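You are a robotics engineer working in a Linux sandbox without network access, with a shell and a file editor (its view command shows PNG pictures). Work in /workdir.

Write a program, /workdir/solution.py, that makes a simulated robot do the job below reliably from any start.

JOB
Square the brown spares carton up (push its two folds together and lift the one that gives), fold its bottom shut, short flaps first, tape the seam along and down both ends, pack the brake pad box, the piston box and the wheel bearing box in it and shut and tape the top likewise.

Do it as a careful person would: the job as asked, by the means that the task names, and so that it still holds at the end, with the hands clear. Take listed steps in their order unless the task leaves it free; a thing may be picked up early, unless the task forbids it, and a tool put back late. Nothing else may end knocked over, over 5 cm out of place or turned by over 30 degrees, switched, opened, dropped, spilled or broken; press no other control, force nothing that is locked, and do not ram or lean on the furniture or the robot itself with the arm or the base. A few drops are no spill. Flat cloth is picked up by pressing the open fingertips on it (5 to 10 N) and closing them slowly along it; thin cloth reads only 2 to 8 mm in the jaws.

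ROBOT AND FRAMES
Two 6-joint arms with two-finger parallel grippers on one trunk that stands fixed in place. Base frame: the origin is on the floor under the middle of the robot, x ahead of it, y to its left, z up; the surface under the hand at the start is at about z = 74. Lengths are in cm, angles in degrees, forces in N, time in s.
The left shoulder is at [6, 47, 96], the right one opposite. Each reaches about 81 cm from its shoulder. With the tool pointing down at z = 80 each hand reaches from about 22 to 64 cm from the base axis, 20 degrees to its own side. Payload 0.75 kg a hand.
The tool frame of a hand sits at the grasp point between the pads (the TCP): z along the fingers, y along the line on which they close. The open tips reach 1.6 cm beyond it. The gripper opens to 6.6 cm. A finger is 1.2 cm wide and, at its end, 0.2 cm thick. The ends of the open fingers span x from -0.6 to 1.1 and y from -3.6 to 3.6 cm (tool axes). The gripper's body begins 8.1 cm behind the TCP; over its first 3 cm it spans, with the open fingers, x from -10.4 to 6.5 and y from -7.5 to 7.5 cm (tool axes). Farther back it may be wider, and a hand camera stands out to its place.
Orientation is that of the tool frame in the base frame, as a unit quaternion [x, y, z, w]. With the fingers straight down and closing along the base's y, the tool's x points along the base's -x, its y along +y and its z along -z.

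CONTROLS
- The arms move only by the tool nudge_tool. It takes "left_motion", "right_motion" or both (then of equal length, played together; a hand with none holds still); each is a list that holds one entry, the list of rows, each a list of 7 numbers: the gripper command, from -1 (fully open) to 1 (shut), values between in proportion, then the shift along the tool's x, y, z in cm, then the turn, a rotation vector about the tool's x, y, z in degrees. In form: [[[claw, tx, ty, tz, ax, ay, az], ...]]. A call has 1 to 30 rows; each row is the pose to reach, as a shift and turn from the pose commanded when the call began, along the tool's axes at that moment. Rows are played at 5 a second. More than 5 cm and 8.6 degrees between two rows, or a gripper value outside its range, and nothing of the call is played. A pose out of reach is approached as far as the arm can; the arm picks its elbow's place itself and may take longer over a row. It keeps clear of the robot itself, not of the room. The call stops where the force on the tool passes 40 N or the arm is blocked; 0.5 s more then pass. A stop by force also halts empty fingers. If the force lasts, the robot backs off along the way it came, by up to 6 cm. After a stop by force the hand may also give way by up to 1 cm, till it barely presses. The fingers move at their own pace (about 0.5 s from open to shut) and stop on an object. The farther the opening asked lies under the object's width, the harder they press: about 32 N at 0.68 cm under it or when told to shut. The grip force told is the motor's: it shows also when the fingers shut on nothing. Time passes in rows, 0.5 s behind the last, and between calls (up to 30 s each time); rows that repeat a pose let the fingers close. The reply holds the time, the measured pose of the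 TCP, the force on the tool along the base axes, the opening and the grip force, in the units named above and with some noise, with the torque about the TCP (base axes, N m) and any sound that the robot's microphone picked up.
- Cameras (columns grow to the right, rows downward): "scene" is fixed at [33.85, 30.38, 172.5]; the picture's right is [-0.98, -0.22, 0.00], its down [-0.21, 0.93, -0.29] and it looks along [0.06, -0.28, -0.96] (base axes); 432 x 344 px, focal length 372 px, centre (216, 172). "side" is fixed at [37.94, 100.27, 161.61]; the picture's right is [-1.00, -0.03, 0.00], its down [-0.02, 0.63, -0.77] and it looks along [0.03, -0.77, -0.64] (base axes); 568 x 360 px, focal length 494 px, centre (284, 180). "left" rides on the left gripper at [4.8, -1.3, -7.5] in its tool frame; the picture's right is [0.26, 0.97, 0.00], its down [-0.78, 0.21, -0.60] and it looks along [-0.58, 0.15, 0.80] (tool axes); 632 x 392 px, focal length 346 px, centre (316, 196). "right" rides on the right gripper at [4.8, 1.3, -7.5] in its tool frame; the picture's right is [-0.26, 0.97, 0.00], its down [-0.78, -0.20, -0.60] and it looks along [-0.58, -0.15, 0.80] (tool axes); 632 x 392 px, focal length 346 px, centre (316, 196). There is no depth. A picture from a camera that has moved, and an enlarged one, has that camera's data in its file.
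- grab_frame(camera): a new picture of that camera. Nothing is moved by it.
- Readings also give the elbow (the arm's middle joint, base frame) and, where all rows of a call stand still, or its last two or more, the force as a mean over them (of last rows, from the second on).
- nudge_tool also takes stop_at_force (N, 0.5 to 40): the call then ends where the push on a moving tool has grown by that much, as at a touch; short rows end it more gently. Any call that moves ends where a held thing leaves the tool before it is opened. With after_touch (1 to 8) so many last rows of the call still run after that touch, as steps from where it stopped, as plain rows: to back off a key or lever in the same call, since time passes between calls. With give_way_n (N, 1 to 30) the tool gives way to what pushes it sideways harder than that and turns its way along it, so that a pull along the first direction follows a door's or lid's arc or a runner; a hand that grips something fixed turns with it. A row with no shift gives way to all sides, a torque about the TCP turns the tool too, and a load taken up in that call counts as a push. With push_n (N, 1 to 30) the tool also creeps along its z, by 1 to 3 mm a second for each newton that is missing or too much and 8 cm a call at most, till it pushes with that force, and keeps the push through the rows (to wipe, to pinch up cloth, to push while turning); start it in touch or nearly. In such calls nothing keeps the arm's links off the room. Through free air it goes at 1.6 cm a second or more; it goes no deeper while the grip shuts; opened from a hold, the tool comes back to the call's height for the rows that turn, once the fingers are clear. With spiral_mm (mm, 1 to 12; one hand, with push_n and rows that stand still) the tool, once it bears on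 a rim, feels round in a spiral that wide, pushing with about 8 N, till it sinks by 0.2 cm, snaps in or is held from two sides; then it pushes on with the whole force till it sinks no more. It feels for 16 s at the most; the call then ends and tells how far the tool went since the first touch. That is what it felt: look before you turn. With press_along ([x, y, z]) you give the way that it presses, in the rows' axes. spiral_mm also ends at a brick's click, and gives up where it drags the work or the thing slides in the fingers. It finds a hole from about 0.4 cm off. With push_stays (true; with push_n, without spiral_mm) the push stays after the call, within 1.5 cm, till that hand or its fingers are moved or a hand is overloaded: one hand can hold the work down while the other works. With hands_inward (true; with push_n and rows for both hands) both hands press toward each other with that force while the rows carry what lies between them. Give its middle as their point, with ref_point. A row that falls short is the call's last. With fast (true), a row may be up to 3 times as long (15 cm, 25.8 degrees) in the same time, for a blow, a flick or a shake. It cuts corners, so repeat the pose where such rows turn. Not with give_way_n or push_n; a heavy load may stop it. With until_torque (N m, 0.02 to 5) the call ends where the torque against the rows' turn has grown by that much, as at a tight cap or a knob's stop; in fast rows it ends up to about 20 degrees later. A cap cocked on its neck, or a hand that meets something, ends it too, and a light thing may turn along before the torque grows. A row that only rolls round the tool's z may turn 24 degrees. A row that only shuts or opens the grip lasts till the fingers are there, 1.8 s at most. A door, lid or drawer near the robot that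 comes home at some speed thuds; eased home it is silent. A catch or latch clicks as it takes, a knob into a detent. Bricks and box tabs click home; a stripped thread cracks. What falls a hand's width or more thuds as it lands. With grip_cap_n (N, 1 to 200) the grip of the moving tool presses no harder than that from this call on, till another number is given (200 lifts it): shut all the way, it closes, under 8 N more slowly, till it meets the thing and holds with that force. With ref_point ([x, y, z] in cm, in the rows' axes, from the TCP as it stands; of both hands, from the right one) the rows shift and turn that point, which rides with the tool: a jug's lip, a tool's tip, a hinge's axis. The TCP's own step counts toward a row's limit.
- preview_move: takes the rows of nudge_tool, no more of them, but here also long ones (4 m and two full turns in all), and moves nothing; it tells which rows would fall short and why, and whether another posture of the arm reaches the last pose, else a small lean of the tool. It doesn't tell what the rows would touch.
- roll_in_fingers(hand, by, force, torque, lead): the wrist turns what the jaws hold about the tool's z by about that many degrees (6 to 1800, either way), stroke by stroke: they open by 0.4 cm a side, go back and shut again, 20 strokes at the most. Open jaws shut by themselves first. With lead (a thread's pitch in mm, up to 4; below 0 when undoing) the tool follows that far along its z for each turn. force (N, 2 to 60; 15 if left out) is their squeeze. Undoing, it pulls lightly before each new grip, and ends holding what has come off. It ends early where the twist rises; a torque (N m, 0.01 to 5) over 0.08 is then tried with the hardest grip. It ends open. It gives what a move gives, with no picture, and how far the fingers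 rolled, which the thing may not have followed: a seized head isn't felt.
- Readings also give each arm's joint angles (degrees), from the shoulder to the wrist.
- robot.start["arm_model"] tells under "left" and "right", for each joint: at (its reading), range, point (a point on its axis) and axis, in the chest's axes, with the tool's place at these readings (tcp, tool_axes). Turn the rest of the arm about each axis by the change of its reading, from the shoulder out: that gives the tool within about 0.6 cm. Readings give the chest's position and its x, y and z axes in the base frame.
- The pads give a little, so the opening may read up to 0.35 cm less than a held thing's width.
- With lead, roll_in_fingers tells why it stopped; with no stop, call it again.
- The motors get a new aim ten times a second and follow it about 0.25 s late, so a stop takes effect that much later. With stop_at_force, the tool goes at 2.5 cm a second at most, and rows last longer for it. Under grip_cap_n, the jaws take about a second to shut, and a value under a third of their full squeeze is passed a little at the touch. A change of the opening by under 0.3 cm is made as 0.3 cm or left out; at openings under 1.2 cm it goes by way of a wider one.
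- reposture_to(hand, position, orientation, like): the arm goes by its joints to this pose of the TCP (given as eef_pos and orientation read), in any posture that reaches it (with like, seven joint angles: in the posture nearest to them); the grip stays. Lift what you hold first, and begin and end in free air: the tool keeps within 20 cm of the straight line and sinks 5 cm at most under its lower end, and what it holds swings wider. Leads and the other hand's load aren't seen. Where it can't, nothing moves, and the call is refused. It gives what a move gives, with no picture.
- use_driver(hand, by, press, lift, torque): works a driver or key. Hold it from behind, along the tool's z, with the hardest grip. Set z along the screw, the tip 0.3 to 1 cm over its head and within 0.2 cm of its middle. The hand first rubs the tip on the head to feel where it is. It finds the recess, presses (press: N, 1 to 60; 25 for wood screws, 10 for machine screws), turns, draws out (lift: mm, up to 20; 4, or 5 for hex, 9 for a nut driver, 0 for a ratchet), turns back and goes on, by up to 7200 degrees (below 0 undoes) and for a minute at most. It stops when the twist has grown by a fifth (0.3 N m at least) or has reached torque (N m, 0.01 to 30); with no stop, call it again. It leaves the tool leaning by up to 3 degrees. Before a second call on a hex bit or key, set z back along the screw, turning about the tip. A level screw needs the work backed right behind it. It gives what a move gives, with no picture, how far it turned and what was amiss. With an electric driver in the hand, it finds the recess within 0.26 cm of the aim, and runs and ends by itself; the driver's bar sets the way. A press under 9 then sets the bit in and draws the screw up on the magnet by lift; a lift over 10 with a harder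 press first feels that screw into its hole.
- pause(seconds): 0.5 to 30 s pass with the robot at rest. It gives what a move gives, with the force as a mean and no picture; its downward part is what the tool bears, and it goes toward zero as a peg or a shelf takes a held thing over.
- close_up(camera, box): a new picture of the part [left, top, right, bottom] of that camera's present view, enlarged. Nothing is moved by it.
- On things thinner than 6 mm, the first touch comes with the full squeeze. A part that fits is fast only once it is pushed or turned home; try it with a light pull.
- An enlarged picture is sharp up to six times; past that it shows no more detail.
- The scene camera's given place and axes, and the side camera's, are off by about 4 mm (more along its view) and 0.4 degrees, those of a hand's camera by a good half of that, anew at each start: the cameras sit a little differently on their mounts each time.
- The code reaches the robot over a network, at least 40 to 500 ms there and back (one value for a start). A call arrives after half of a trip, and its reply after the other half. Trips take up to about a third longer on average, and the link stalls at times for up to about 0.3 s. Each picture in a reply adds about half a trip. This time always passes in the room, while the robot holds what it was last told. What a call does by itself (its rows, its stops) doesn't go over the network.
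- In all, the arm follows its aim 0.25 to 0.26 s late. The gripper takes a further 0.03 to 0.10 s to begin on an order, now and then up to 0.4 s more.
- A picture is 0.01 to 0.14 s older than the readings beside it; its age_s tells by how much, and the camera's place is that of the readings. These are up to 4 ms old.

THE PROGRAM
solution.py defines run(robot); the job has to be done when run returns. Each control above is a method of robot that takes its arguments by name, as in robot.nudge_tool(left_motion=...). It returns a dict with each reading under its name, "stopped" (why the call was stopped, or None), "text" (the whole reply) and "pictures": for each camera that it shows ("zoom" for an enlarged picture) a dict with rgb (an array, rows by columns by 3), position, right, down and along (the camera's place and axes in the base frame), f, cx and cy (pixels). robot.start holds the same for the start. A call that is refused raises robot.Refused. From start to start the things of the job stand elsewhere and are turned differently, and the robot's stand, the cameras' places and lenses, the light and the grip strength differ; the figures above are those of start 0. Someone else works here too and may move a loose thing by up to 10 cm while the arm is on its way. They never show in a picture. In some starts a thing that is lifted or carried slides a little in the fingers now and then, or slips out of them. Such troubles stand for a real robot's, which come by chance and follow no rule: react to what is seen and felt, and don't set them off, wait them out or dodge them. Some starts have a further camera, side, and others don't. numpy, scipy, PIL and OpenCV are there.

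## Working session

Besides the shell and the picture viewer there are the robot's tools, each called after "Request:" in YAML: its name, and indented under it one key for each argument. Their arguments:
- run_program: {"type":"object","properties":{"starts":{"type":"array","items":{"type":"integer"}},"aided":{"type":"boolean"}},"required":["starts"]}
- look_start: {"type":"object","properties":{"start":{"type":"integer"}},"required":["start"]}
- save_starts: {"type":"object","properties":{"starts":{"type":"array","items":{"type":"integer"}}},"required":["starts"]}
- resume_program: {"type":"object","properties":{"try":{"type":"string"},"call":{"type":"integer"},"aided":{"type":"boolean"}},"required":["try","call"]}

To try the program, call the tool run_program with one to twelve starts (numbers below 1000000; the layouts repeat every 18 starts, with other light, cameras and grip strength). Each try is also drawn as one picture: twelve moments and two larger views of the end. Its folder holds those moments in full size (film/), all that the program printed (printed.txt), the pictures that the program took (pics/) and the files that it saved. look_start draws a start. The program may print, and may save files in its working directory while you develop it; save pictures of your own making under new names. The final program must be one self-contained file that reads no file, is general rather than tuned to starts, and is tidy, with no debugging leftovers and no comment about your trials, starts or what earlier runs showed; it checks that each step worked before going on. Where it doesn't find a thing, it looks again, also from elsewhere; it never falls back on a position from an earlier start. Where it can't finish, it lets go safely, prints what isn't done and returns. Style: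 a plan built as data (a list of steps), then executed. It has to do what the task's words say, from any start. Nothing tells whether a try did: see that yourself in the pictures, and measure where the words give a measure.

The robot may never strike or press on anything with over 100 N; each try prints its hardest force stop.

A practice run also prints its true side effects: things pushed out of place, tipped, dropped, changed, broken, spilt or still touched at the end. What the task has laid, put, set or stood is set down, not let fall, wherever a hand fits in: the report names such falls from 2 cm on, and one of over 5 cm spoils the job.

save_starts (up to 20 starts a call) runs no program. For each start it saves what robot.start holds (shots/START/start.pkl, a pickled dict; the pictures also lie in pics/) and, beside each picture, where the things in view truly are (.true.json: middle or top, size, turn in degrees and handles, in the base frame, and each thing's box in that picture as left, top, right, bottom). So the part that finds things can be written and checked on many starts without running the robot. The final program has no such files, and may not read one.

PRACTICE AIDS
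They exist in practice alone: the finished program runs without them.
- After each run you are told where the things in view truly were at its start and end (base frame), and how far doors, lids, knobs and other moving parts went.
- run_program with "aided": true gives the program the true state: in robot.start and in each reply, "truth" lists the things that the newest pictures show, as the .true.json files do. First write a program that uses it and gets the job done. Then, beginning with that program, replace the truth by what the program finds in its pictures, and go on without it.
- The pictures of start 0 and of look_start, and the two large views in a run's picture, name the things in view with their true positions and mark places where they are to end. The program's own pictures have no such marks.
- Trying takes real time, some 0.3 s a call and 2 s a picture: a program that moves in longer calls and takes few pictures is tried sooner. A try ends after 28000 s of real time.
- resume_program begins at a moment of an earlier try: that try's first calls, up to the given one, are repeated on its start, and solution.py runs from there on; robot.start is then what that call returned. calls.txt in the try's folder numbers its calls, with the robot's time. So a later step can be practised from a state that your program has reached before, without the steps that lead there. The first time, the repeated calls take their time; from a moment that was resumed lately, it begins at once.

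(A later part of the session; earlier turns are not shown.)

```bash
cd /workdir && ls dev src runs | head -150
```

```text
dev:
dev2.py
e01.py
e02.py
e03.py
e04.py
e05.py
e06.py
e07.py
e08.py
e09.py
e10.py
e11.py
e12.py
e13.py
e14.py
e15.py
e16.py
e17.py
e18.py
e19.py
e20.py
e21.py
e22.py
e23.py
e24.py
e25.py
e26.py
e27.py
e28.py
e29.py
e30.py
e31.py
e32.py
e33.py
e34.py
gun.py
last.sh
lib.py
mk.sh
off.py
sheet.py
stand.py

runs:
002_start1
003_start3
004_start14
005_start14
006_start0
007_start0
008_start0
009_start0
010_start0
011_start0
012_start0
013_start0
014_start0
015_start0
016_start0
017_start0
018_start0
019_start0
020_start0
021_start0
022_start0
023_start0
024_start0
025_start0
025_start6
026_start0
027_start0
028_start0
029_start0
030_start0
031_start0
032_start0
033_start0
034_start0
034_start11
034_start5
035_start0
036_start0
037_start0
038_start0
039_start0
040_start0
041_start0
042_start0
043_start0
044_start0
045_start0
046_start0
047_start0
048_start0
049_start0
050_start0
051_start0
052_start0
053_start0
054_start0
055_start0
056_start0
057_start0
058_start0

src:
a_geom.py
b_arm.py
```

```bash
cd /workdir && cat src/a_geom.py src/b_arm.py
```

```text
import math
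from collections import namedtuple

import cv2
import numpy as np
from scipy.spatial.transform import Rotation

# --------------------------------------------------------------------------- geometry
X, Y, Z = np.eye(3)


class Trouble(Exception):
    """A step could not be done."""


def vec(*values):
    return np.array(values, float)


def unit(v):
    return np.asarray(v, float) / np.linalg.norm(v)


def cross(a, b):
    return np.array([a[1] * b[2] - a[2] * b[1], a[2] * b[0] - a[0] * b[2], a[0] * b[1] - a[1] * b[0]])


def sin(degrees):
    return math.sin(math.radians(degrees))


def cos(degrees):
    return math.cos(math.radians(degrees))


def heading(v):
    return math.degrees(math.atan2(v[1], v[0]))


def wrap(degrees, period=360):
    return (degrees + period / 2) % period - period / 2


def turn(axis, degrees):
    return cv2.Rodrigues(unit(axis) * math.radians(degrees))[0]


def turn_by(vector):
    """Rotation matrix of a rotation vector in degrees."""
    return cv2.Rodrigues(np.radians(np.asarray(vector, float)))[0]


def turn_of(R):
    """Rotation vector, in degrees, of a rotation matrix."""
    return np.degrees(Rotation.from_matrix(R).as_rotvec())


def about_y(degrees):
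    c, s = cos(degrees), sin(degrees)
    return np.array([[c, 0, s], [0, 1, 0], [-s, 0, c]])


def about_z(degrees):
    c, s = cos(degrees), sin(degrees)
    return np.array([[c, -s, 0], [s, c, 0], [0, 0, 1]])


def frame(z, x=None, y=None):
    """Axes with the given z, and with x or y as near as can be to the given one."""
    z = unit(z)
    if x is None:
        x = cross(y, z)
    x = unit(x - z * (x @ z))
    return np.column_stack([x, cross(z, x), z])


def leaning(toward, degrees):
    """Tool axes: fingers down, their tips ahead by that angle, the hand camera behind them."""
    toward = unit(toward)
    return frame(toward * sin(degrees) - Z * cos(degrees), x=-toward * cos(degrees) - Z * sin(degrees))


DOWN = leaning(X, 0)

# --------------------------------------------------------------------------- arms
HANDS = ('left', 'right')
OPEN, SHUT = -1.0, 1.0
TIP = vec(0.5, 0, 1.7)                      # middle of the shut fingertips, in tool axes
LIMITS = vec((-175, 175), (-104, 70), (2, 178), (-175, 175), (-105, 126), (-175, 175))
UPPER_ARM, FOREARM, WRIST = vec(6, 0, 30), 30.0, 20.0
SAG = vec(0, 0.16, 0.145, 0.7, 0.2, 0)      # degrees that each joint gives per N m of the arm's weight
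GIVE = vec(0.9, 0.38, 0.29, 0.72, 0.45, 3)  # degrees that each joint gives per N m from outside
STICK = vec(0.16, 0.22, 0.43, 0.16, 0.22, 0.08)
STICK_PER_LOAD = vec(0, 0.085, 0, 0, 0, 0)

# A waypoint: the point `at` of the tool goes to p, with the tool's axes R, pressing there with `force`.
Way = namedtuple('Way', 'p R claw force at', defaults=(None, None, None, None))


class Arm:
    """Kinematics of one arm, and the commands that bring its soft joints to a true pose."""

    def __init__(self, name, shoulder):
        self.name, self.shoulder = name, shoulder
        self.side = 1 if name == 'left' else -1
        self.offset = np.zeros(6)           # true joint angles less the readings
        self.shift = np.zeros(3)            # true place of the shoulder less the given one
        self.mount = np.zeros(6)            # the hand camera's error on its mount: turn and shift
        self.lean = np.zeros(6)             # the side from which each joint's friction was taken up
        self.trim = np.zeros(6)
        self.force = np.zeros(3)
        self.at = np.zeros(3)
        self.load = None                    # mass and middle, in tool axes, of what is held
        self.claw = OPEN
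        self.read = self.aim = self.sent = None

    def links(self, q):
        """Joint axes, points on them, the TCP and the tool's axes."""
        s = -self.side
        waist = about_z(s * q[0])
        shoulder = self.shoulder + self.shift
        elbow = shoulder + waist @ about_y(q[1]) @ UPPER_ARM
        fore = waist @ about_y(q[1] + q[2])
        wrist = elbow + FOREARM * fore[:, 2]
        rolled = fore @ about_z(s * q[3])
        R = rolled @ about_y(q[4]) @ about_z(s * q[5])
        axes = np.array([s * Z, waist[:, 1], waist[:, 1], s * fore[:, 2], rolled[:, 1], s * R[:, 2]])
        points = np.array([shoulder, shoulder, elbow, wrist, wrist, wrist])
        return axes, points, wrist + WRIST * R[:, 2], R

    def pose_of(self, q):
        return self.links(q)[2:]

    def postures(self, p, R):
        """The joint angles that reach a pose, whatever their limits."""
        s = -self.side
        w = p - WRIST * R[:, 2] - self.shoulder - self.shift
        a, d = np.linalg.norm(UPPER_ARM), np.linalg.norm(w)
        if not 5 < d < a + FOREARM - 0.01:
            return []
        crank = math.degrees(math.atan2(UPPER_ARM[0], UPPER_ARM[2]))
        bend = math.degrees(math.acos((d * d - a * a - FOREARM ** 2) / (2 * a * FOREARM)))
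        rise = math.degrees(math.atan2(math.hypot(w[0], w[1]), w[2])
                            - math.acos((d * d + a * a - FOREARM ** 2) / (2 * a * d)))
        M = (about_z(heading(w)) @ about_y(rise + bend)).T @ R
        pitch = math.degrees(math.acos(min(1.0, max(-1.0, M[2, 2]))))
        return [vec(s * heading(w), rise - crank, bend + crank, s * heading(k * M[:, 2]), k * pitch,
                    s * heading((-k * M[2, 0], k * M[2, 1]))) for k in (1, -1)]

    def nearest(self, p, R, q):
        options = [q + wrap(other - q) for other in self.postures(p, R)]
        return min(options, key=lambda other: np.abs(other - q).sum()) if options else None

    def room(self, q):
        """Degrees left before the nearest joint limit."""
        q = q - self.offset
        return min(np.min(q - LIMITS[:, 0]), np.min(LIMITS[:, 1] - q))

    @property
    def joints(self):
        return self.read + self.offset

    @property
    def pose(self):
        return self.pose_of(self.joints)

    def point(self, at):
        p, R = self.pose
        return p + R @ at

    def command_for(self, q, lean, force, at):
        """The pose to command so that the arm comes to rest at the true joint angles q."""
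        axes, points, p, R = self.links(q)

        def torques(place, push):
            return np.einsum('ij,ij->i', axes, np.cross(place - points, push)) / 100

        elbow, wrist = points[2], points[3]
        weight = np.zeros(6)
        for joints, mass, middle in ((2, 0.8, 0.3 * self.shoulder + 0.7 * elbow), (3, 0.73, 0.4 * elbow + 0.6 * wrist),
                                     (5, 0.12, wrist + 4 * R[:, 2]), (6, 0.6, wrist + R @ vec(-1, 0, 9.5))):
            weight[:joints] += torques(middle, -9.81 * mass * Z)[:joints]
        outside = torques(p + R @ at, -force)
        if self.load:
            outside += torques(p + R @ self.load[1], -9.81 * self.load[0] * Z)
        stick = STICK + STICK_PER_LOAD * np.abs(weight + outside)
        p, R = self.pose_of(q - self.offset - SAG * weight - GIVE * outside + lean * stick + self.trim)
        return p - self.shift, R


class Rig:
    """Both arms: turns waypoints into calls and keeps the books on what was commanded."""

    def __init__(self, robot):
        self.robot = robot
        self.arms = {hand: Arm(hand, vec(6, 47 * side, 96)) for hand, side in zip(HANDS, (1, -1))}
        self.take(robot.start)
        for arm in self.arms.values():
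            self.resync(arm)

    def take(self, reply):
        self.reply = reply
        for hand, arm in self.arms.items():
            angles = reply[hand + '_joint angles']
            rough = vec(*angles[:2], *angles[3:])
            p, R = self.read_pose(hand)
            exact = arm.nearest(p + arm.shift, R, rough)
            arm.read = exact if exact is not None and np.abs(exact - rough).max() < 0.6 else rough
        return reply

    def read_pose(self, hand):
        return vec(*self.reply[hand + '_eef_pos']), Rotation.from_quat(self.reply[hand + '_orientation']).as_matrix()

    def resync(self, arm):
        arm.sent, arm.aim = self.read_pose(arm.name), arm.joints
        arm.trim, arm.lean, arm.force = np.zeros(6), np.zeros(6), np.zeros(3)

    def width(self, hand):
        return self.reply[hand + '_gripper_width']

    def rows_through(self, paths, speed, spin):
        """For each hand the rows (joints, claw, force, at) through its waypoints; the hands keep in step."""
        rows = {hand: [] for hand in paths}
        now = {hand: (self.arms[hand].aim, self.arms[hand].claw, self.arms[hand].force, self.arms[hand].at)
               for hand in paths}
        for leg in range(max(map(len, paths.values()))):
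            legs, count = {}, 1
            for hand, ways in paths.items():
                way = ways[leg] if leg < len(ways) else Way(None, force=now[hand][2], at=now[hand][3])
                at = np.zeros(3) if way.at is None else way.at
                p, R = self.arms[hand].pose_of(now[hand][0])
                start = p + R @ at
                shift = np.zeros(3) if way.p is None else way.p - start
                twist = np.zeros(3) if way.R is None else turn_of(way.R @ R.T)
                travel = np.linalg.norm(shift) + np.linalg.norm(at) * math.radians(np.linalg.norm(twist))
                count = max(count, math.ceil(travel / speed), math.ceil(np.linalg.norm(twist) / spin))
                legs[hand] = way, at, start, R, shift, twist
            for hand, (way, at, start, R, shift, twist) in legs.items():
                arm, (q, claw, force, _) = self.arms[hand], now[hand]
                claw = claw if way.claw is None else way.claw
                goal = np.zeros(3) if way.force is None else way.force
                for k in np.arange(1, count + 1) / count:
                    axes = turn_by(k * twist) @ R
                    q = arm.nearest(start + k * shift - axes @ at, axes, q)
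                    if q is None or arm.room(q) < 1.5:
                        raise Trouble(f'the {hand} arm cannot reach {np.round(start + k * shift)}')
                    rows[hand].append((q, claw, force + k * (goal - force), at))
                now[hand] = rows[hand][-1]
        return rows

    def move(self, paths, speed=3.0, spin=6.0, hold=0, **options):
        """Moves the hands through their waypoints, in cm and degrees a row."""
        rows = self.rows_through(paths, speed, spin)
        self.play({hand: steps + steps[-1:] * hold for hand, steps in rows.items()}, **options)

    def glide(self, hand, q, step=4.0):
        """Turns the joints evenly to q, which is safe where the wrist passes through straight."""
        arm = self.arms[hand]
        count = max(1, math.ceil(np.abs(q - arm.aim).max() / step))
        self.play({hand: [(arm.aim + k / count * (q - arm.aim), arm.claw, np.zeros(3), np.zeros(3))
                          for k in range(1, count + 1)]})

    def play(self, rows, **options):
        poses = {}
        for hand, steps in rows.items():
            arm, poses[hand] = self.arms[hand], []
            for q, claw, force, at in steps:
                arm.lean = np.clip(arm.lean + (q - arm.aim) / 0.08, -1, 1)
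                arm.aim, arm.claw, arm.force, arm.at = q, claw, force, at
                poses[hand].append((*arm.command_for(q, arm.lean, force, at), claw))
        self.send(poses, **options)

    def send(self, poses, **options):
        """Sends commanded poses, split where a step would be too long for one row."""
        steps, last = [], {hand: self.arms[hand].sent for hand in poses}
        for row in zip(*poses.values()):
            goal = dict(zip(poses, row))
            twist = {hand: turn_of(goal[hand][1] @ last[hand][1].T) for hand in goal}
            count = math.ceil(max(max(np.linalg.norm(goal[hand][0] - last[hand][0]) / 4.8,
                                      np.linalg.norm(twist[hand]) / 8.3, 0.1) for hand in goal))
            for k in np.arange(1, count + 1) / count:
                steps.append({hand: (last[hand][0] + k * (p - last[hand][0]), turn_by(k * twist[hand]) @ last[hand][1], claw)
                              for hand, (p, _, claw) in goal.items()})
            last = goal
        for first in range(0, len(steps), 30):
            batch, motion = steps[first:first + 30], {}
            for hand in poses:
                p0, R0 = self.arms[hand].sent
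                motion[hand + '_motion'] = [[[float(v) for v in (claw, *R0.T @ (p - p0), *turn_of(R0.T @ R))]
                                             for p, R, claw in (step[hand] for step in batch)]]
                self.arms[hand].sent = batch[-1][hand][:2]
            reply = self.take(self.robot.nudge_tool(**motion, **options))
            if reply['stopped'] or 'out of reach' in reply['text']:
                for hand in HANDS if reply['stopped'] else poses:
                    self.resync(self.arms[hand])
                raise Trouble(f"a move ended early: {reply['stopped'] or 'out of reach'}")

    def settle(self, *hands, within=0.15, tries=3):
        """Trims the commands of hands in free air until they stand where they were sent."""
        for _ in range(tries):
            rows = {}
            for hand in hands:
                arm = self.arms[hand]
                p, R = arm.pose_of(arm.aim)
                if np.linalg.norm(p + R @ arm.at - arm.point(arm.at)) > within:
                    miss = arm.aim - arm.joints
                    onward = miss * arm.lean > 0
                    arm.trim = arm.trim + np.where(onward, 0.8, 0.5) * miss
                    arm.lean = np.where(np.abs(miss) > 0.1, np.sign(miss), arm.lean)
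                    rows[hand] = [(arm.aim, arm.claw, arm.force, arm.at)]
            if not rows:
                return
            self.play(rows)

    def swing(self, hand, q):
        """Takes an arm by its joints to the true joint angles q."""
        arm = self.arms[hand]
        arm.trim, arm.force, arm.at = np.zeros(6), np.zeros(3), np.zeros(3)
        arm.lean = np.clip((q - arm.aim) / 0.08, -1, 1)
        p, R = arm.command_for(q, arm.lean, arm.force, arm.at)
        like = [float(v) for v in (*q[:2], 0, *q[2:])]
        reply = self.take(self.robot.reposture_to(hand=hand, position=p.tolist(), like=like,
                                                  orientation=Rotation.from_matrix(R).as_quat().tolist()))
        arm.sent, arm.aim = (p, R), q
        if reply['stopped'] or np.abs(arm.joints - q).max() > 8:
            self.resync(arm)
            raise Trouble(f'the {hand} arm did not reach its posture')
```

```bash
cd /workdir && cat dev/dev2.py dev/stand.py dev/gun.py dev/off.py dev/mk.sh dev/last.sh
```

```text
# ---------------------------------------------------------------- dev helpers
import pickle, os, sys, time, traceback
from PIL import Image
np.set_printoptions(precision=2, suppress=True, linewidth=160)
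_LOG = open('log.txt', 'w')
def print(*a): _LOG.write(' '.join(str(x) for x in a) + '\n'); _LOG.flush()
def fm(v, n=1): return '(' + ' '.join(f'{x:.{n}f}' for x in np.ravel(v)).replace('-0 ', '0 ') + ')'
FROM = None
OFF0 = {'left': vec(-0.71, -0.24, 0.40, 1.09, 1.81, -0.28), 'right': vec(-0.48, 0.08, -0.09, 3.37, 0.12, -1.55)}
COMMON0 = vec(0.65, -0.35, -0.1)
SHIFT0 = {'left': vec(0.07, 0.22, 0.05) + COMMON0, 'right': vec(-0.02, -0.25, -0.01) + COMMON0}
MOUNT0 = {'left': vec(-0.03, -0.02, -0.01, 0.09, 0.15, 0.09), 'right': vec(0.33, 0.10, 0.02, 0.30, -0.19, -0.50)}
CAMS = {'left': (vec(4.8, -1.3, -7.5), frame(vec(-0.58, 0.15, 0.80), x=vec(0.26, 0.97, 0))),
        'right': (vec(4.8, 1.3, -7.5), frame(vec(-0.58, -0.15, 0.80), x=vec(-0.26, 0.97, 0)))}
def _box(x0, x1, y0, y1, z0, z1, n=4):
    return np.array([(x, y, z) for x in np.linspace(x0, x1, n) for y in np.linspace(y0, y1, n + 2) for z in (z0, z1)])
BODY = np.vstack([_box(-2, 2, -7.5, 7.5, -7.2, -9.7), _box(-11.4, -4, -2.5, 2.5, -9, -13.3), _box(4.2, 6.2, -3, 3, -7, -9), _box(-3, 3, -3, 3, -12, -20), _box(-2.8, 2.8, -2.6, 2.6, -4.6, -7)])
def boxdist(P, c, R, half):
    d = np.abs((P - c) @ R) - half
    return np.linalg.norm(np.maximum(d, 0), axis=1) + np.minimum(d.max(1), 0)
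class Dev(Rig):
    def __init__(s, robot):
        s.truth = {}; s.hist = {}; s.mem = {}; s.ready = False; s.ignore = set()
        super().__init__(robot)
        if FROM:
            s.hist = pickle.load(open(f'/workdir/runs/{FROM}/state.pkl', 'rb')); t = robot.start['clock']
            k = min(s.hist, key=lambda x: abs(x - t)); arms, tr, s.mem = pickle.loads(s.hist[k]); s.truth = {**tr, **s.truth}
            for h in HANDS: s.arms[h].__dict__.update(arms[h])
            s.hist = {a: v for a, v in s.hist.items() if a <= k}; print('resumed', t, k); s.take(robot.start)
        else:
            for h in HANDS: s.arms[h].offset = OFF0[h].copy(); s.arms[h].shift = SHIFT0[h]; s.arms[h].mount = MOUNT0[h]; s.resync(s.arms[h])
        s.ready = True
    def note(s, r):
        for t in r.get('truth', []) or []: s.truth[t['name'].replace('brown spares carton', 'C')] = t
        ex = [f'{k}={r[k]}' for k in r if 'cx and cy' not in k and not k.startswith(('stops so', 'left_', 'right_', 'chest', 'left joints', 'right joints')) and k not in ('stopped', 'text', 'clock', 'truth', 'pictures', 'arm_model', 'taken')]
        if ex: print('   >>', r.get('clock'), ex)
    def take(s, r):
        s.note(r); return super().take(r)
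    def save(s):
        s.hist[s.reply['clock']] = pickle.dumps(({h: dict(a.__dict__) for h, a in s.arms.items()}, s.truth, s.mem)); pickle.dump(s.hist, open('state.pkl', 'wb'))
    def send(s, poses, **o):
        try: super().send(poses, **o)
        finally: s.save()
    def swing(s, h, q):
        super().swing(h, q); s.save()
    def play(s, rows, **o):
        for h, st in rows.items():
            worst = {}
            for q, *_ in st:
                p, R = s.arms[h].pose_of(q); P = p + BODY @ R.T; d = {'table': P[:, 2].min() - 74, 'robot': boxdist(P, vec(-3, 0, 63), np.eye(3), vec(20, 90, 20)).min()}
                for n, t in s.truth.items():
                    if n in s.ignore or 'size' not in t or 'centre' not in t or n == 'C': continue
                    c = vec(*t['centre']); Rt = about_z(t['yaw'])
                    if 'gun' in n:
                        d[n] = min(boxdist(P, c + Rt @ vec(2.6, 1.25, 0), Rt, vec(4.5, 4.5, 2.9)).min(), boxdist(P, c + Rt @ vec(-9.4, -1.7, 0), Rt, vec(6, 1, 1.6)).min(), boxdist(P, c + Rt @ vec(12, -4, 0), Rt, vec(3.4, 2.3, 2.9)).min())
                    elif n == 'leaflet':
                        Rl = Rt @ turn(X, -28 if (Rt @ Y)[0] > 0 else 28); d[n] = boxdist(P, c - 2.7 * Rt[:, 1] * np.sign(Rt[0, 1]), Rl, vec(21, 0.2, 15)).min()
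                    else: d[n] = boxdist(P, c, Rt, vec(*t['size']) / 2).min()
                for n, v in d.items(): worst[n] = min(worst.get(n, 99), v)
            bad = {n: round(v, 1) for n, v in worst.items() if v < 0.2}
            if bad:
                print('COLLISION', h, bad)
                if min(bad.values()) < -0.1: raise Trouble('collision')
        super().play(rows, **o)
    def go(s, left=None, right=None, **k): s.move({h: w for h, w in (('left', left), ('right', right)) if w}, **k)
    def jump(s, h, p, R, at=None, flip=None):
        a = s.arms[h]; p = np.asarray(p, float) - (0 if at is None else R @ at)
        c = [q for q in a.postures(p, R) if a.room(q) > 2 and (flip is None or (q[4] < 0) == flip)]
        if not c: raise Trouble(f'no ik {h} {fm(p)} {a.postures(p, R)}')
        s.swing(h, min(c, key=lambda q: np.abs(q - a.aim).sum()))
    def ik(s, h, p, R, at=None):
        a = s.arms[h]; p = np.asarray(p, float) - (0 if at is None else R @ at)
        c = [q for q in a.postures(p, R) if a.room(q) > 2]
        if not c: raise Trouble(f'no ik {h} {fm(p)} {a.postures(p, R)}')
        return min(c, key=lambda q: np.abs(q - a.aim).sum())
    def pic(s, cam, name=None, box=None):
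        r = s.robot.grab_frame(camera=cam) if box is None else s.robot.close_up(camera=cam, box=[int(b) for b in box]); s.note(r)
        p = r['pictures'][cam if box is None else 'zoom']
        if name: Image.fromarray(p['rgb']).save(name + '.png')
        return p
    def zoom(s, cam, Xp, half, name=None):
        p = s.mem.get(cam) if cam in ('scene', 'side') else None
        if p is None: p = s.mem[cam] = {k: (v.shape if k == 'rgb' else v) for k, v in s.pic(cam).items()}
        d = np.asarray(Xp) - p['position']; z = d @ p['along']; u = p['cx'] + p['f'] * (d @ p['right']) / z; v = p['cy'] + p['f'] * (d @ p['down']) / z
        H, W = p['rgb'][:2]; r = half * p['f'] / z; rw = r * W / H
        return s.pic(cam, name, [max(0, u - rw), max(0, v - r), min(W, u + rw), min(H, v + r)])
    def snap(s, name, Xp=(42, 0, 82), half=25):
        s.zoom('scene', Xp, half, name + 'a'); s.zoom('side', Xp, half, name + 'b')
    def state(s, tag='', hands=''):
        T = s.truth; o = f'[{s.reply["clock"]:.1f}] {tag} '
        if 'C' in T: o += f"C{fm(T['C']['centre'])} y{T['C']['yaw']:.0f} t{T['C']['tilt']} "
        o += 'W' + fm([T['C ' + k]['now'] for k in ('left wall', 'right wall') if 'C ' + k in T][:1], 1)
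        for e in ('bottom', 'top'):
            o += ' ' + e[0] + fm([T.get(f'C {k} {e} flap', {'now': np.nan})['now'] for k in ('left', 'right', 'front', 'back')], 0)
        for h in hands:
            h = {'l': 'left', 'r': 'right'}[h]; a = s.arms[h]; p, R = a.pose_of(a.aim); m = a.point(a.at)
            o += f" |{h[0]}{fm(m)} e{fm(m - p - R @ a.at)} F{fm(s.reply.get(h + '_mean force', s.reply[h + '_contact_force']), 0)}"
        print(o.replace('-0)', '0)'))
    def cframe(s):
        T = s.truth['C']; c = vec(*T['centre']); c[2] = 74; eL = about_z(T['yaw'])[:, 0]
        return c, eL, cross(Z, eL)
def look_pose(h, cam, target, down):
    R = frame(np.asarray(target, float) - cam, y=np.asarray(down, float)) @ CAMS[h][1].T
    return np.asarray(cam, float) - R @ CAMS[h][0], R
def run(robot):
    try: main(Dev(robot))
    except Trouble as e: print('TROUBLE', e, traceback.format_exc().split('in main')[0][-12:])
LEAD=vec(0,0,1.7); TRAIL=vec(1,0,1.7); S={'left':1,'right':-1}
def sframe(b):
    T=b.truth; f=vec(*T['C']['centre']); eL=about_z(T['C']['yaw'])[:,0]
    if eL[1]>0: eL=-eL
    eW=cross(Z,eL); k=vec(*T['C back wall']['centre']) if 'centre' in T['C back wall'] else None
    s=1 if (k-f)@eW>0 else -1; w=T['C left wall']['now']
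    M=f+s*7.68*eW+7.5*cos(w)*eL; return M,eL,eW
def both(b,ws,**k): b.go(left=[w['left'] for w in ws],right=[w['right'] for w in ws],**k)
def glide2(b,w,step=5):
    q={h:b.ik(h,w[h].p,w[h].R,w[h].at) for h in w}; n=max(1,math.ceil(max(np.abs(q[h]-b.arms[h].aim).max() for h in q)/step))
    print('glide',{h:fm(q[h],0) for h in q})
    b.play({h:[(b.arms[h].aim+k/n*(q[h]-b.arms[h].aim),b.arms[h].claw if w[h].claw is None else w[h].claw,np.zeros(3),np.zeros(3)) for k in range(1,n+1)] for h in q})
def qways(M,eL,eW,th,f=0,off=0,al=0,gap=6.6,r=3.5,d=4.3,lam=55,side=1):
    o={}
    for h,s in S.items():
        i=s*eL; w=side*eW; n=-i*cos(th)+Z*sin(th); a=i*sin(th)+Z*cos(th)
        R0=leaning(i,lam); sg=np.sign(R0[:,1]@w); R=R0@about_z(sg*al)
        o[h]=Way(M-10.67*i+4.7*Z+(7.68-d)*w+r*a+(0.3+off)*n,R,1-gap/3.3,force=-f*n,at=vec(0.6,-sg*(gap/2+0.1),1.7))
    return o
def gunframe(b):
    t=b.truth['red tape gun']; return vec(*t['handles'][0]),vec(*t['centre']),t
def gunrel(b,tag=''):
    H,C,t=gunframe(b); p,R=b.arms['right'].pose
    h=R.T@(H-p); d=R.T@(C-H)
    print(f'  gun {tag} h{fm(h)} piv {math.degrees(math.atan2(d[2],-d[0])):.0f} wob {math.degrees(math.asin(d[1]/np.linalg.norm(d)))-10.25:.1f} yaw{t["yaw"]} tilt{t["tilt"]} z{t["foot_top_z"]} w{b.width("right")} M{b.reply["right_moment"]}')
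def gunmodel(b):
    H,C,t=gunframe(b); p,R=b.arms['right'].pose
    h=R.T@(H-p); d=R.T@(C-H); u=unit(vec(d[0],0,d[2])); h[1]=0
    b.mem['roller']=h+23.75*u-3.55*Y; b.mem['G']=np.column_stack([u,Y,cross(u,Y)]); b.arms['right'].load=(0.4,h+11*u+1.5*Y)
def gunR(b,travel,psi):
    u=-(Z*cos(psi)+travel*sin(psi)); v=-travel*cos(psi)+Z*sin(psi)
    return np.column_stack([u,v,cross(u,v)])@b.mem['G'].T
exec(open('/workdir/src/a_geom.py').read()); exec(open('/workdir/src/b_arm.py').read()); exec(open('/workdir/dev/stand.py').read())
np.set_printoptions(precision=1, suppress=True, linewidth=160)
def fm(v, n=0): return '(' + ' '.join(f'{x:.{n}f}' for x in np.ravel(v)) + ')'
ARM={h:Arm(h,vec(6,47*s,96)) for h,s in S.items()}
def show(tag,ws):
    o=tag
    for h,w in ws.items():
        p=w.p-(0 if w.at is None else w.R@w.at); o+=' | '+h[0]+' '+' '.join(fm(q)+('' if ARM[h].room(q)>3 else '!') for q in ARM[h].postures(p,w.R))
    print(o)
#!/bin/bash
cd /workdir; cat src/a_geom.py src/b_arm.py dev/dev2.py "$@" > solution.py; python3 -m py_compile solution.py && echo ok
#!/bin/bash
# last.sh cols scale glob : log + sheet of newest run
cd /workdir; R=$(ls -d runs/* | sort -t/ -k2 -n | tail -1); cut -c1-220 $R/log.txt; [ -n "$3" ] && ls $R/$3 >/dev/null 2>&1 && python3 dev/sheet.py $1 $2 $R/$3; true
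```

```bash
cd /workdir && for f in e24 e25 e33 e34; do echo "#### $f"; cat dev/$f.py; done
```

```text
#### e24
def main(b):
    b.jump('left',vec(36,22,98),DOWN); b.jump('right',vec(32,-45,95),leaning(X,30)); b.pic('right')
    H,C,t=gunframe(b); g=H+vec(0.3,0,0.2); R=leaning(X,52); b.ignore.add('red tape gun')
    b.glide('right',b.ik('right',g+5*Z,R)); b.state('','r'); print(b.arms['right'].aim,b.arms['right'].joints)
    b.go(right=[Way(g,R,-0.5)],speed=1.5); b.state('','r')
    b.go(right=[Way(g,R,SHUT)],hold=4); b.pic('right','a0'); gunrel(b,'grip')
    for k,(dz,l) in enumerate([(8,45),(16,30),(23,10),(30,0)]):
        b.glide('right',b.ik('right',g+dz*Z+dz/6*X,leaning(X,l)),3); b.zoom('side',g+vec(8,0,dz/2),20,f'a{k+1}'); gunrel(b,dz); b.state('','r')
    p=g+30*Z+5*X
    for a in (-30,30,60,0):
        b.go(right=[Way(p,turn(X,a)@DOWN)]); b.zoom('side',g+vec(8,0,20),20); gunrel(b,f'roll{a}')
    for a in (-15,15,30,0):
        b.go(right=[Way(p,leaning(X,a))]); b.zoom('side',g+vec(8,0,20),20); gunrel(b,f'lean{a}')
    b.pic('right','a5')
#### e25
FROM='039_start0'
def main(b):
    b.ignore.add('red tape gun'); b.zoom('side',(42,-44,95),20); gunmodel(b); RO=b.mem['roller']; print(RO)
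    c,eL,eH=b.cframe(); R=gunR(b,eL,30); P=lambda s,z: c+s*eL+(2.2+z)*Z
    L=c-2*eL-9*eH+1.0*Z; RL=leaning(unit(eL+eH),30)
    b.go(left=[Way(L+8*Z,RL,SHUT,at=TIP),Way(L,RL,force=-8*Z,at=TIP)],right=[Way(P(8,10),R,at=RO),Way(P(8,2),R,at=RO)],speed=2); b.zoom('side',P(8,5),12,'a0'); b.state('air','lr'); gunrel(b)
    b.go(right=[Way(P(8,0),R,force=-4*Z,at=RO)],speed=0.5,hold=3); b.zoom('side',P(8,5),12,'a1'); b.state('press','lr'); gunrel(b)
    for k,s in enumerate((12,18,23)):
        b.go(right=[Way(P(s,0),R,force=-4*Z,at=RO)],speed=0.7); b.zoom('side',P(s-4,5),12,f'a{k+2}'); b.state(f's{s}','lr'); gunrel(b)
    b.go(right=[Way(P(23,4),R,at=RO)],speed=0.7); b.zoom('side',P(18,5),12,'a5'); b.state('up','lr'); gunrel(b)
#### e33
FROM='049_start0'
def main(b):
    b.zoom('scene',(40,-6,88),25); M,eL,eW=sframe(b); print(M,eL,eW)
    def look(tag): b.zoom('scene',M+7*Z,16,tag); b.state(tag,'lr')
    for side in (-1,1):
        Q=lambda *a,**k: qways(M,eL,eW,*a,d=5.2,side=side,**k)
        if side==-1:
            both(b,[Q(0,0,3,r=5.5)]); both(b,[Q(0,r=5.5)],speed=1)
            both(b,[Q(t,15/r,r=r) for t,r in ((8,5.5),(20,5.5),(35,5.5),(50,5.2),(65,4.5),(80,3.7),(92,3),(100,2.5))],speed=0.8)
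        else:
            both(b,[Q(90,0,3,r=-2)]); both(b,[Q(90,0,1.5,r=2.5),Q(100,6,r=2.5)],speed=0.8); look('b0')
        H=lambda **k: Q(100,6,r=2.5,**k); n='a' if side==-1 else 'b'; top=90 if side==-1 else 70
        both(b,[H(al=a) for a in (10,20,30,40,50,60,70)],spin=5); look(n+'1')
        both(b,[H(al=a) for a in (top-0.1,top)],spin=5); look(n+'2')
        both(b,[H(al=a,gap=g) for a,g in zip(np.linspace(top,top+3,5),np.linspace(6.2,4.4,5))]); look(n+'3')
        w=Q(100,0,al=top,r=2.5)
        both(b,[H(al=top,gap=5.5),H(al=top),{h:x._replace(p=x.p-9*x.R[:,2]) for h,x in w.items()}],speed=1); look(n+'4')
        M,eL,eW=sframe(b)
#### e34
FROM='057_start0'
def main(b):
    b.zoom('scene',(40,-6,88),25); M,eL,eW=sframe(b); print(M,eL,eW)
    def look(tag): b.zoom('scene',M+7*Z,16,tag); b.state(tag,'lr')
    def on(side,L,r,th,off=0):
        i=-side*eW; n=-i*cos(th)+Z*sin(th); a=i*sin(th)+Z*cos(th)
        return M-7.68*i+5.05*Z+L*eL+r*a+(0.25+off)*n,n
    RL=leaning(unit(eL+eW),50); sg=np.sign(RL[:,1]@eW); atL=vec(0.8,-sg*3.4,1.7); RR=leaning(-eL,45)
    def lw(th,f=0,off=0): p,n=on(-1,8,5.3,th,off); return Way(p,RL,OPEN,force=-f*n,at=atL)
    def rw(th,f=0,off=0): p,n=on(1,8.3,5,th,off); return Way(p,RR,SHUT,force=-f*n,at=vec(0.8,0,1.7))
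    up=lambda w,z: w._replace(p=w.p+z*Z)
    b.go(left=[Way(b.arms['left'].point(TIP)+8*Z,None,at=TIP)],right=[Way(b.arms['right'].point(TIP)+5*Z,None,at=TIP)])
    glide2(b,{'left':up(lw(30,0,1.5),8),'right':up(rw(28,0,2),5)})
    b.go(left=[lw(30,0,1),lw(33,0.5)],right=[rw(28,0,1.5),rw(30,0.5)],speed=1.5); look('a0')
    b.go(left=[lw(38,1)]*5,right=[rw(t,f) for t,f in ((40,1.5),(52,2.5),(65,3.5),(78,4),(90,5))],speed=0.8); look('a1')
    b.go(left=[lw(t,f) for t,f in ((50,2),(63,3),(77,4),(90,5))],right=[rw(90,5)],speed=0.8); look('a2')
    w=lw(90); at=vec(0.8,0,1.7); P=w.p+RL@(at-atL)
    b.go(left=[Way(P,RL,force=-9*Z,at=at)],right=[rw(90,0),rw(90,0,3),up(rw(90,0,3),8)._replace(claw=OPEN)],speed=1.5); look('a3')
    b.go(right=[Way(vec(35,-35,100),leaning(Y,30))])
    glide2(b,{'right':Way(vec(32,-55,97),leaning(X,30),OPEN)}); b.pic('right'); print(b.arms['right'].aim)
    H,C,t=gunframe(b); g=H+vec(0.3,0,0.2); R=leaning(X,52); b.ignore.add('red tape gun')
    b.glide('right',b.ik('right',g+5*Z,R)); b.state('','r')
    b.go(right=[Way(g,R,-0.5)],speed=1.5); b.go(right=[Way(g,R,SHUT)],hold=4); b.pic('right'); gunrel(b,'grip')
    for k,(dz,l) in enumerate([(8,45),(16,30),(23,10),(30,0)]):
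        b.glide('right',b.ik('right',g+dz*Z+dz/6*X,leaning(X,l)),3)
    b.zoom('side',g+vec(8,0,15),20,'a4'); gunrel(b,'up'); b.state('','lr'); print(b.arms['right'].aim)
```

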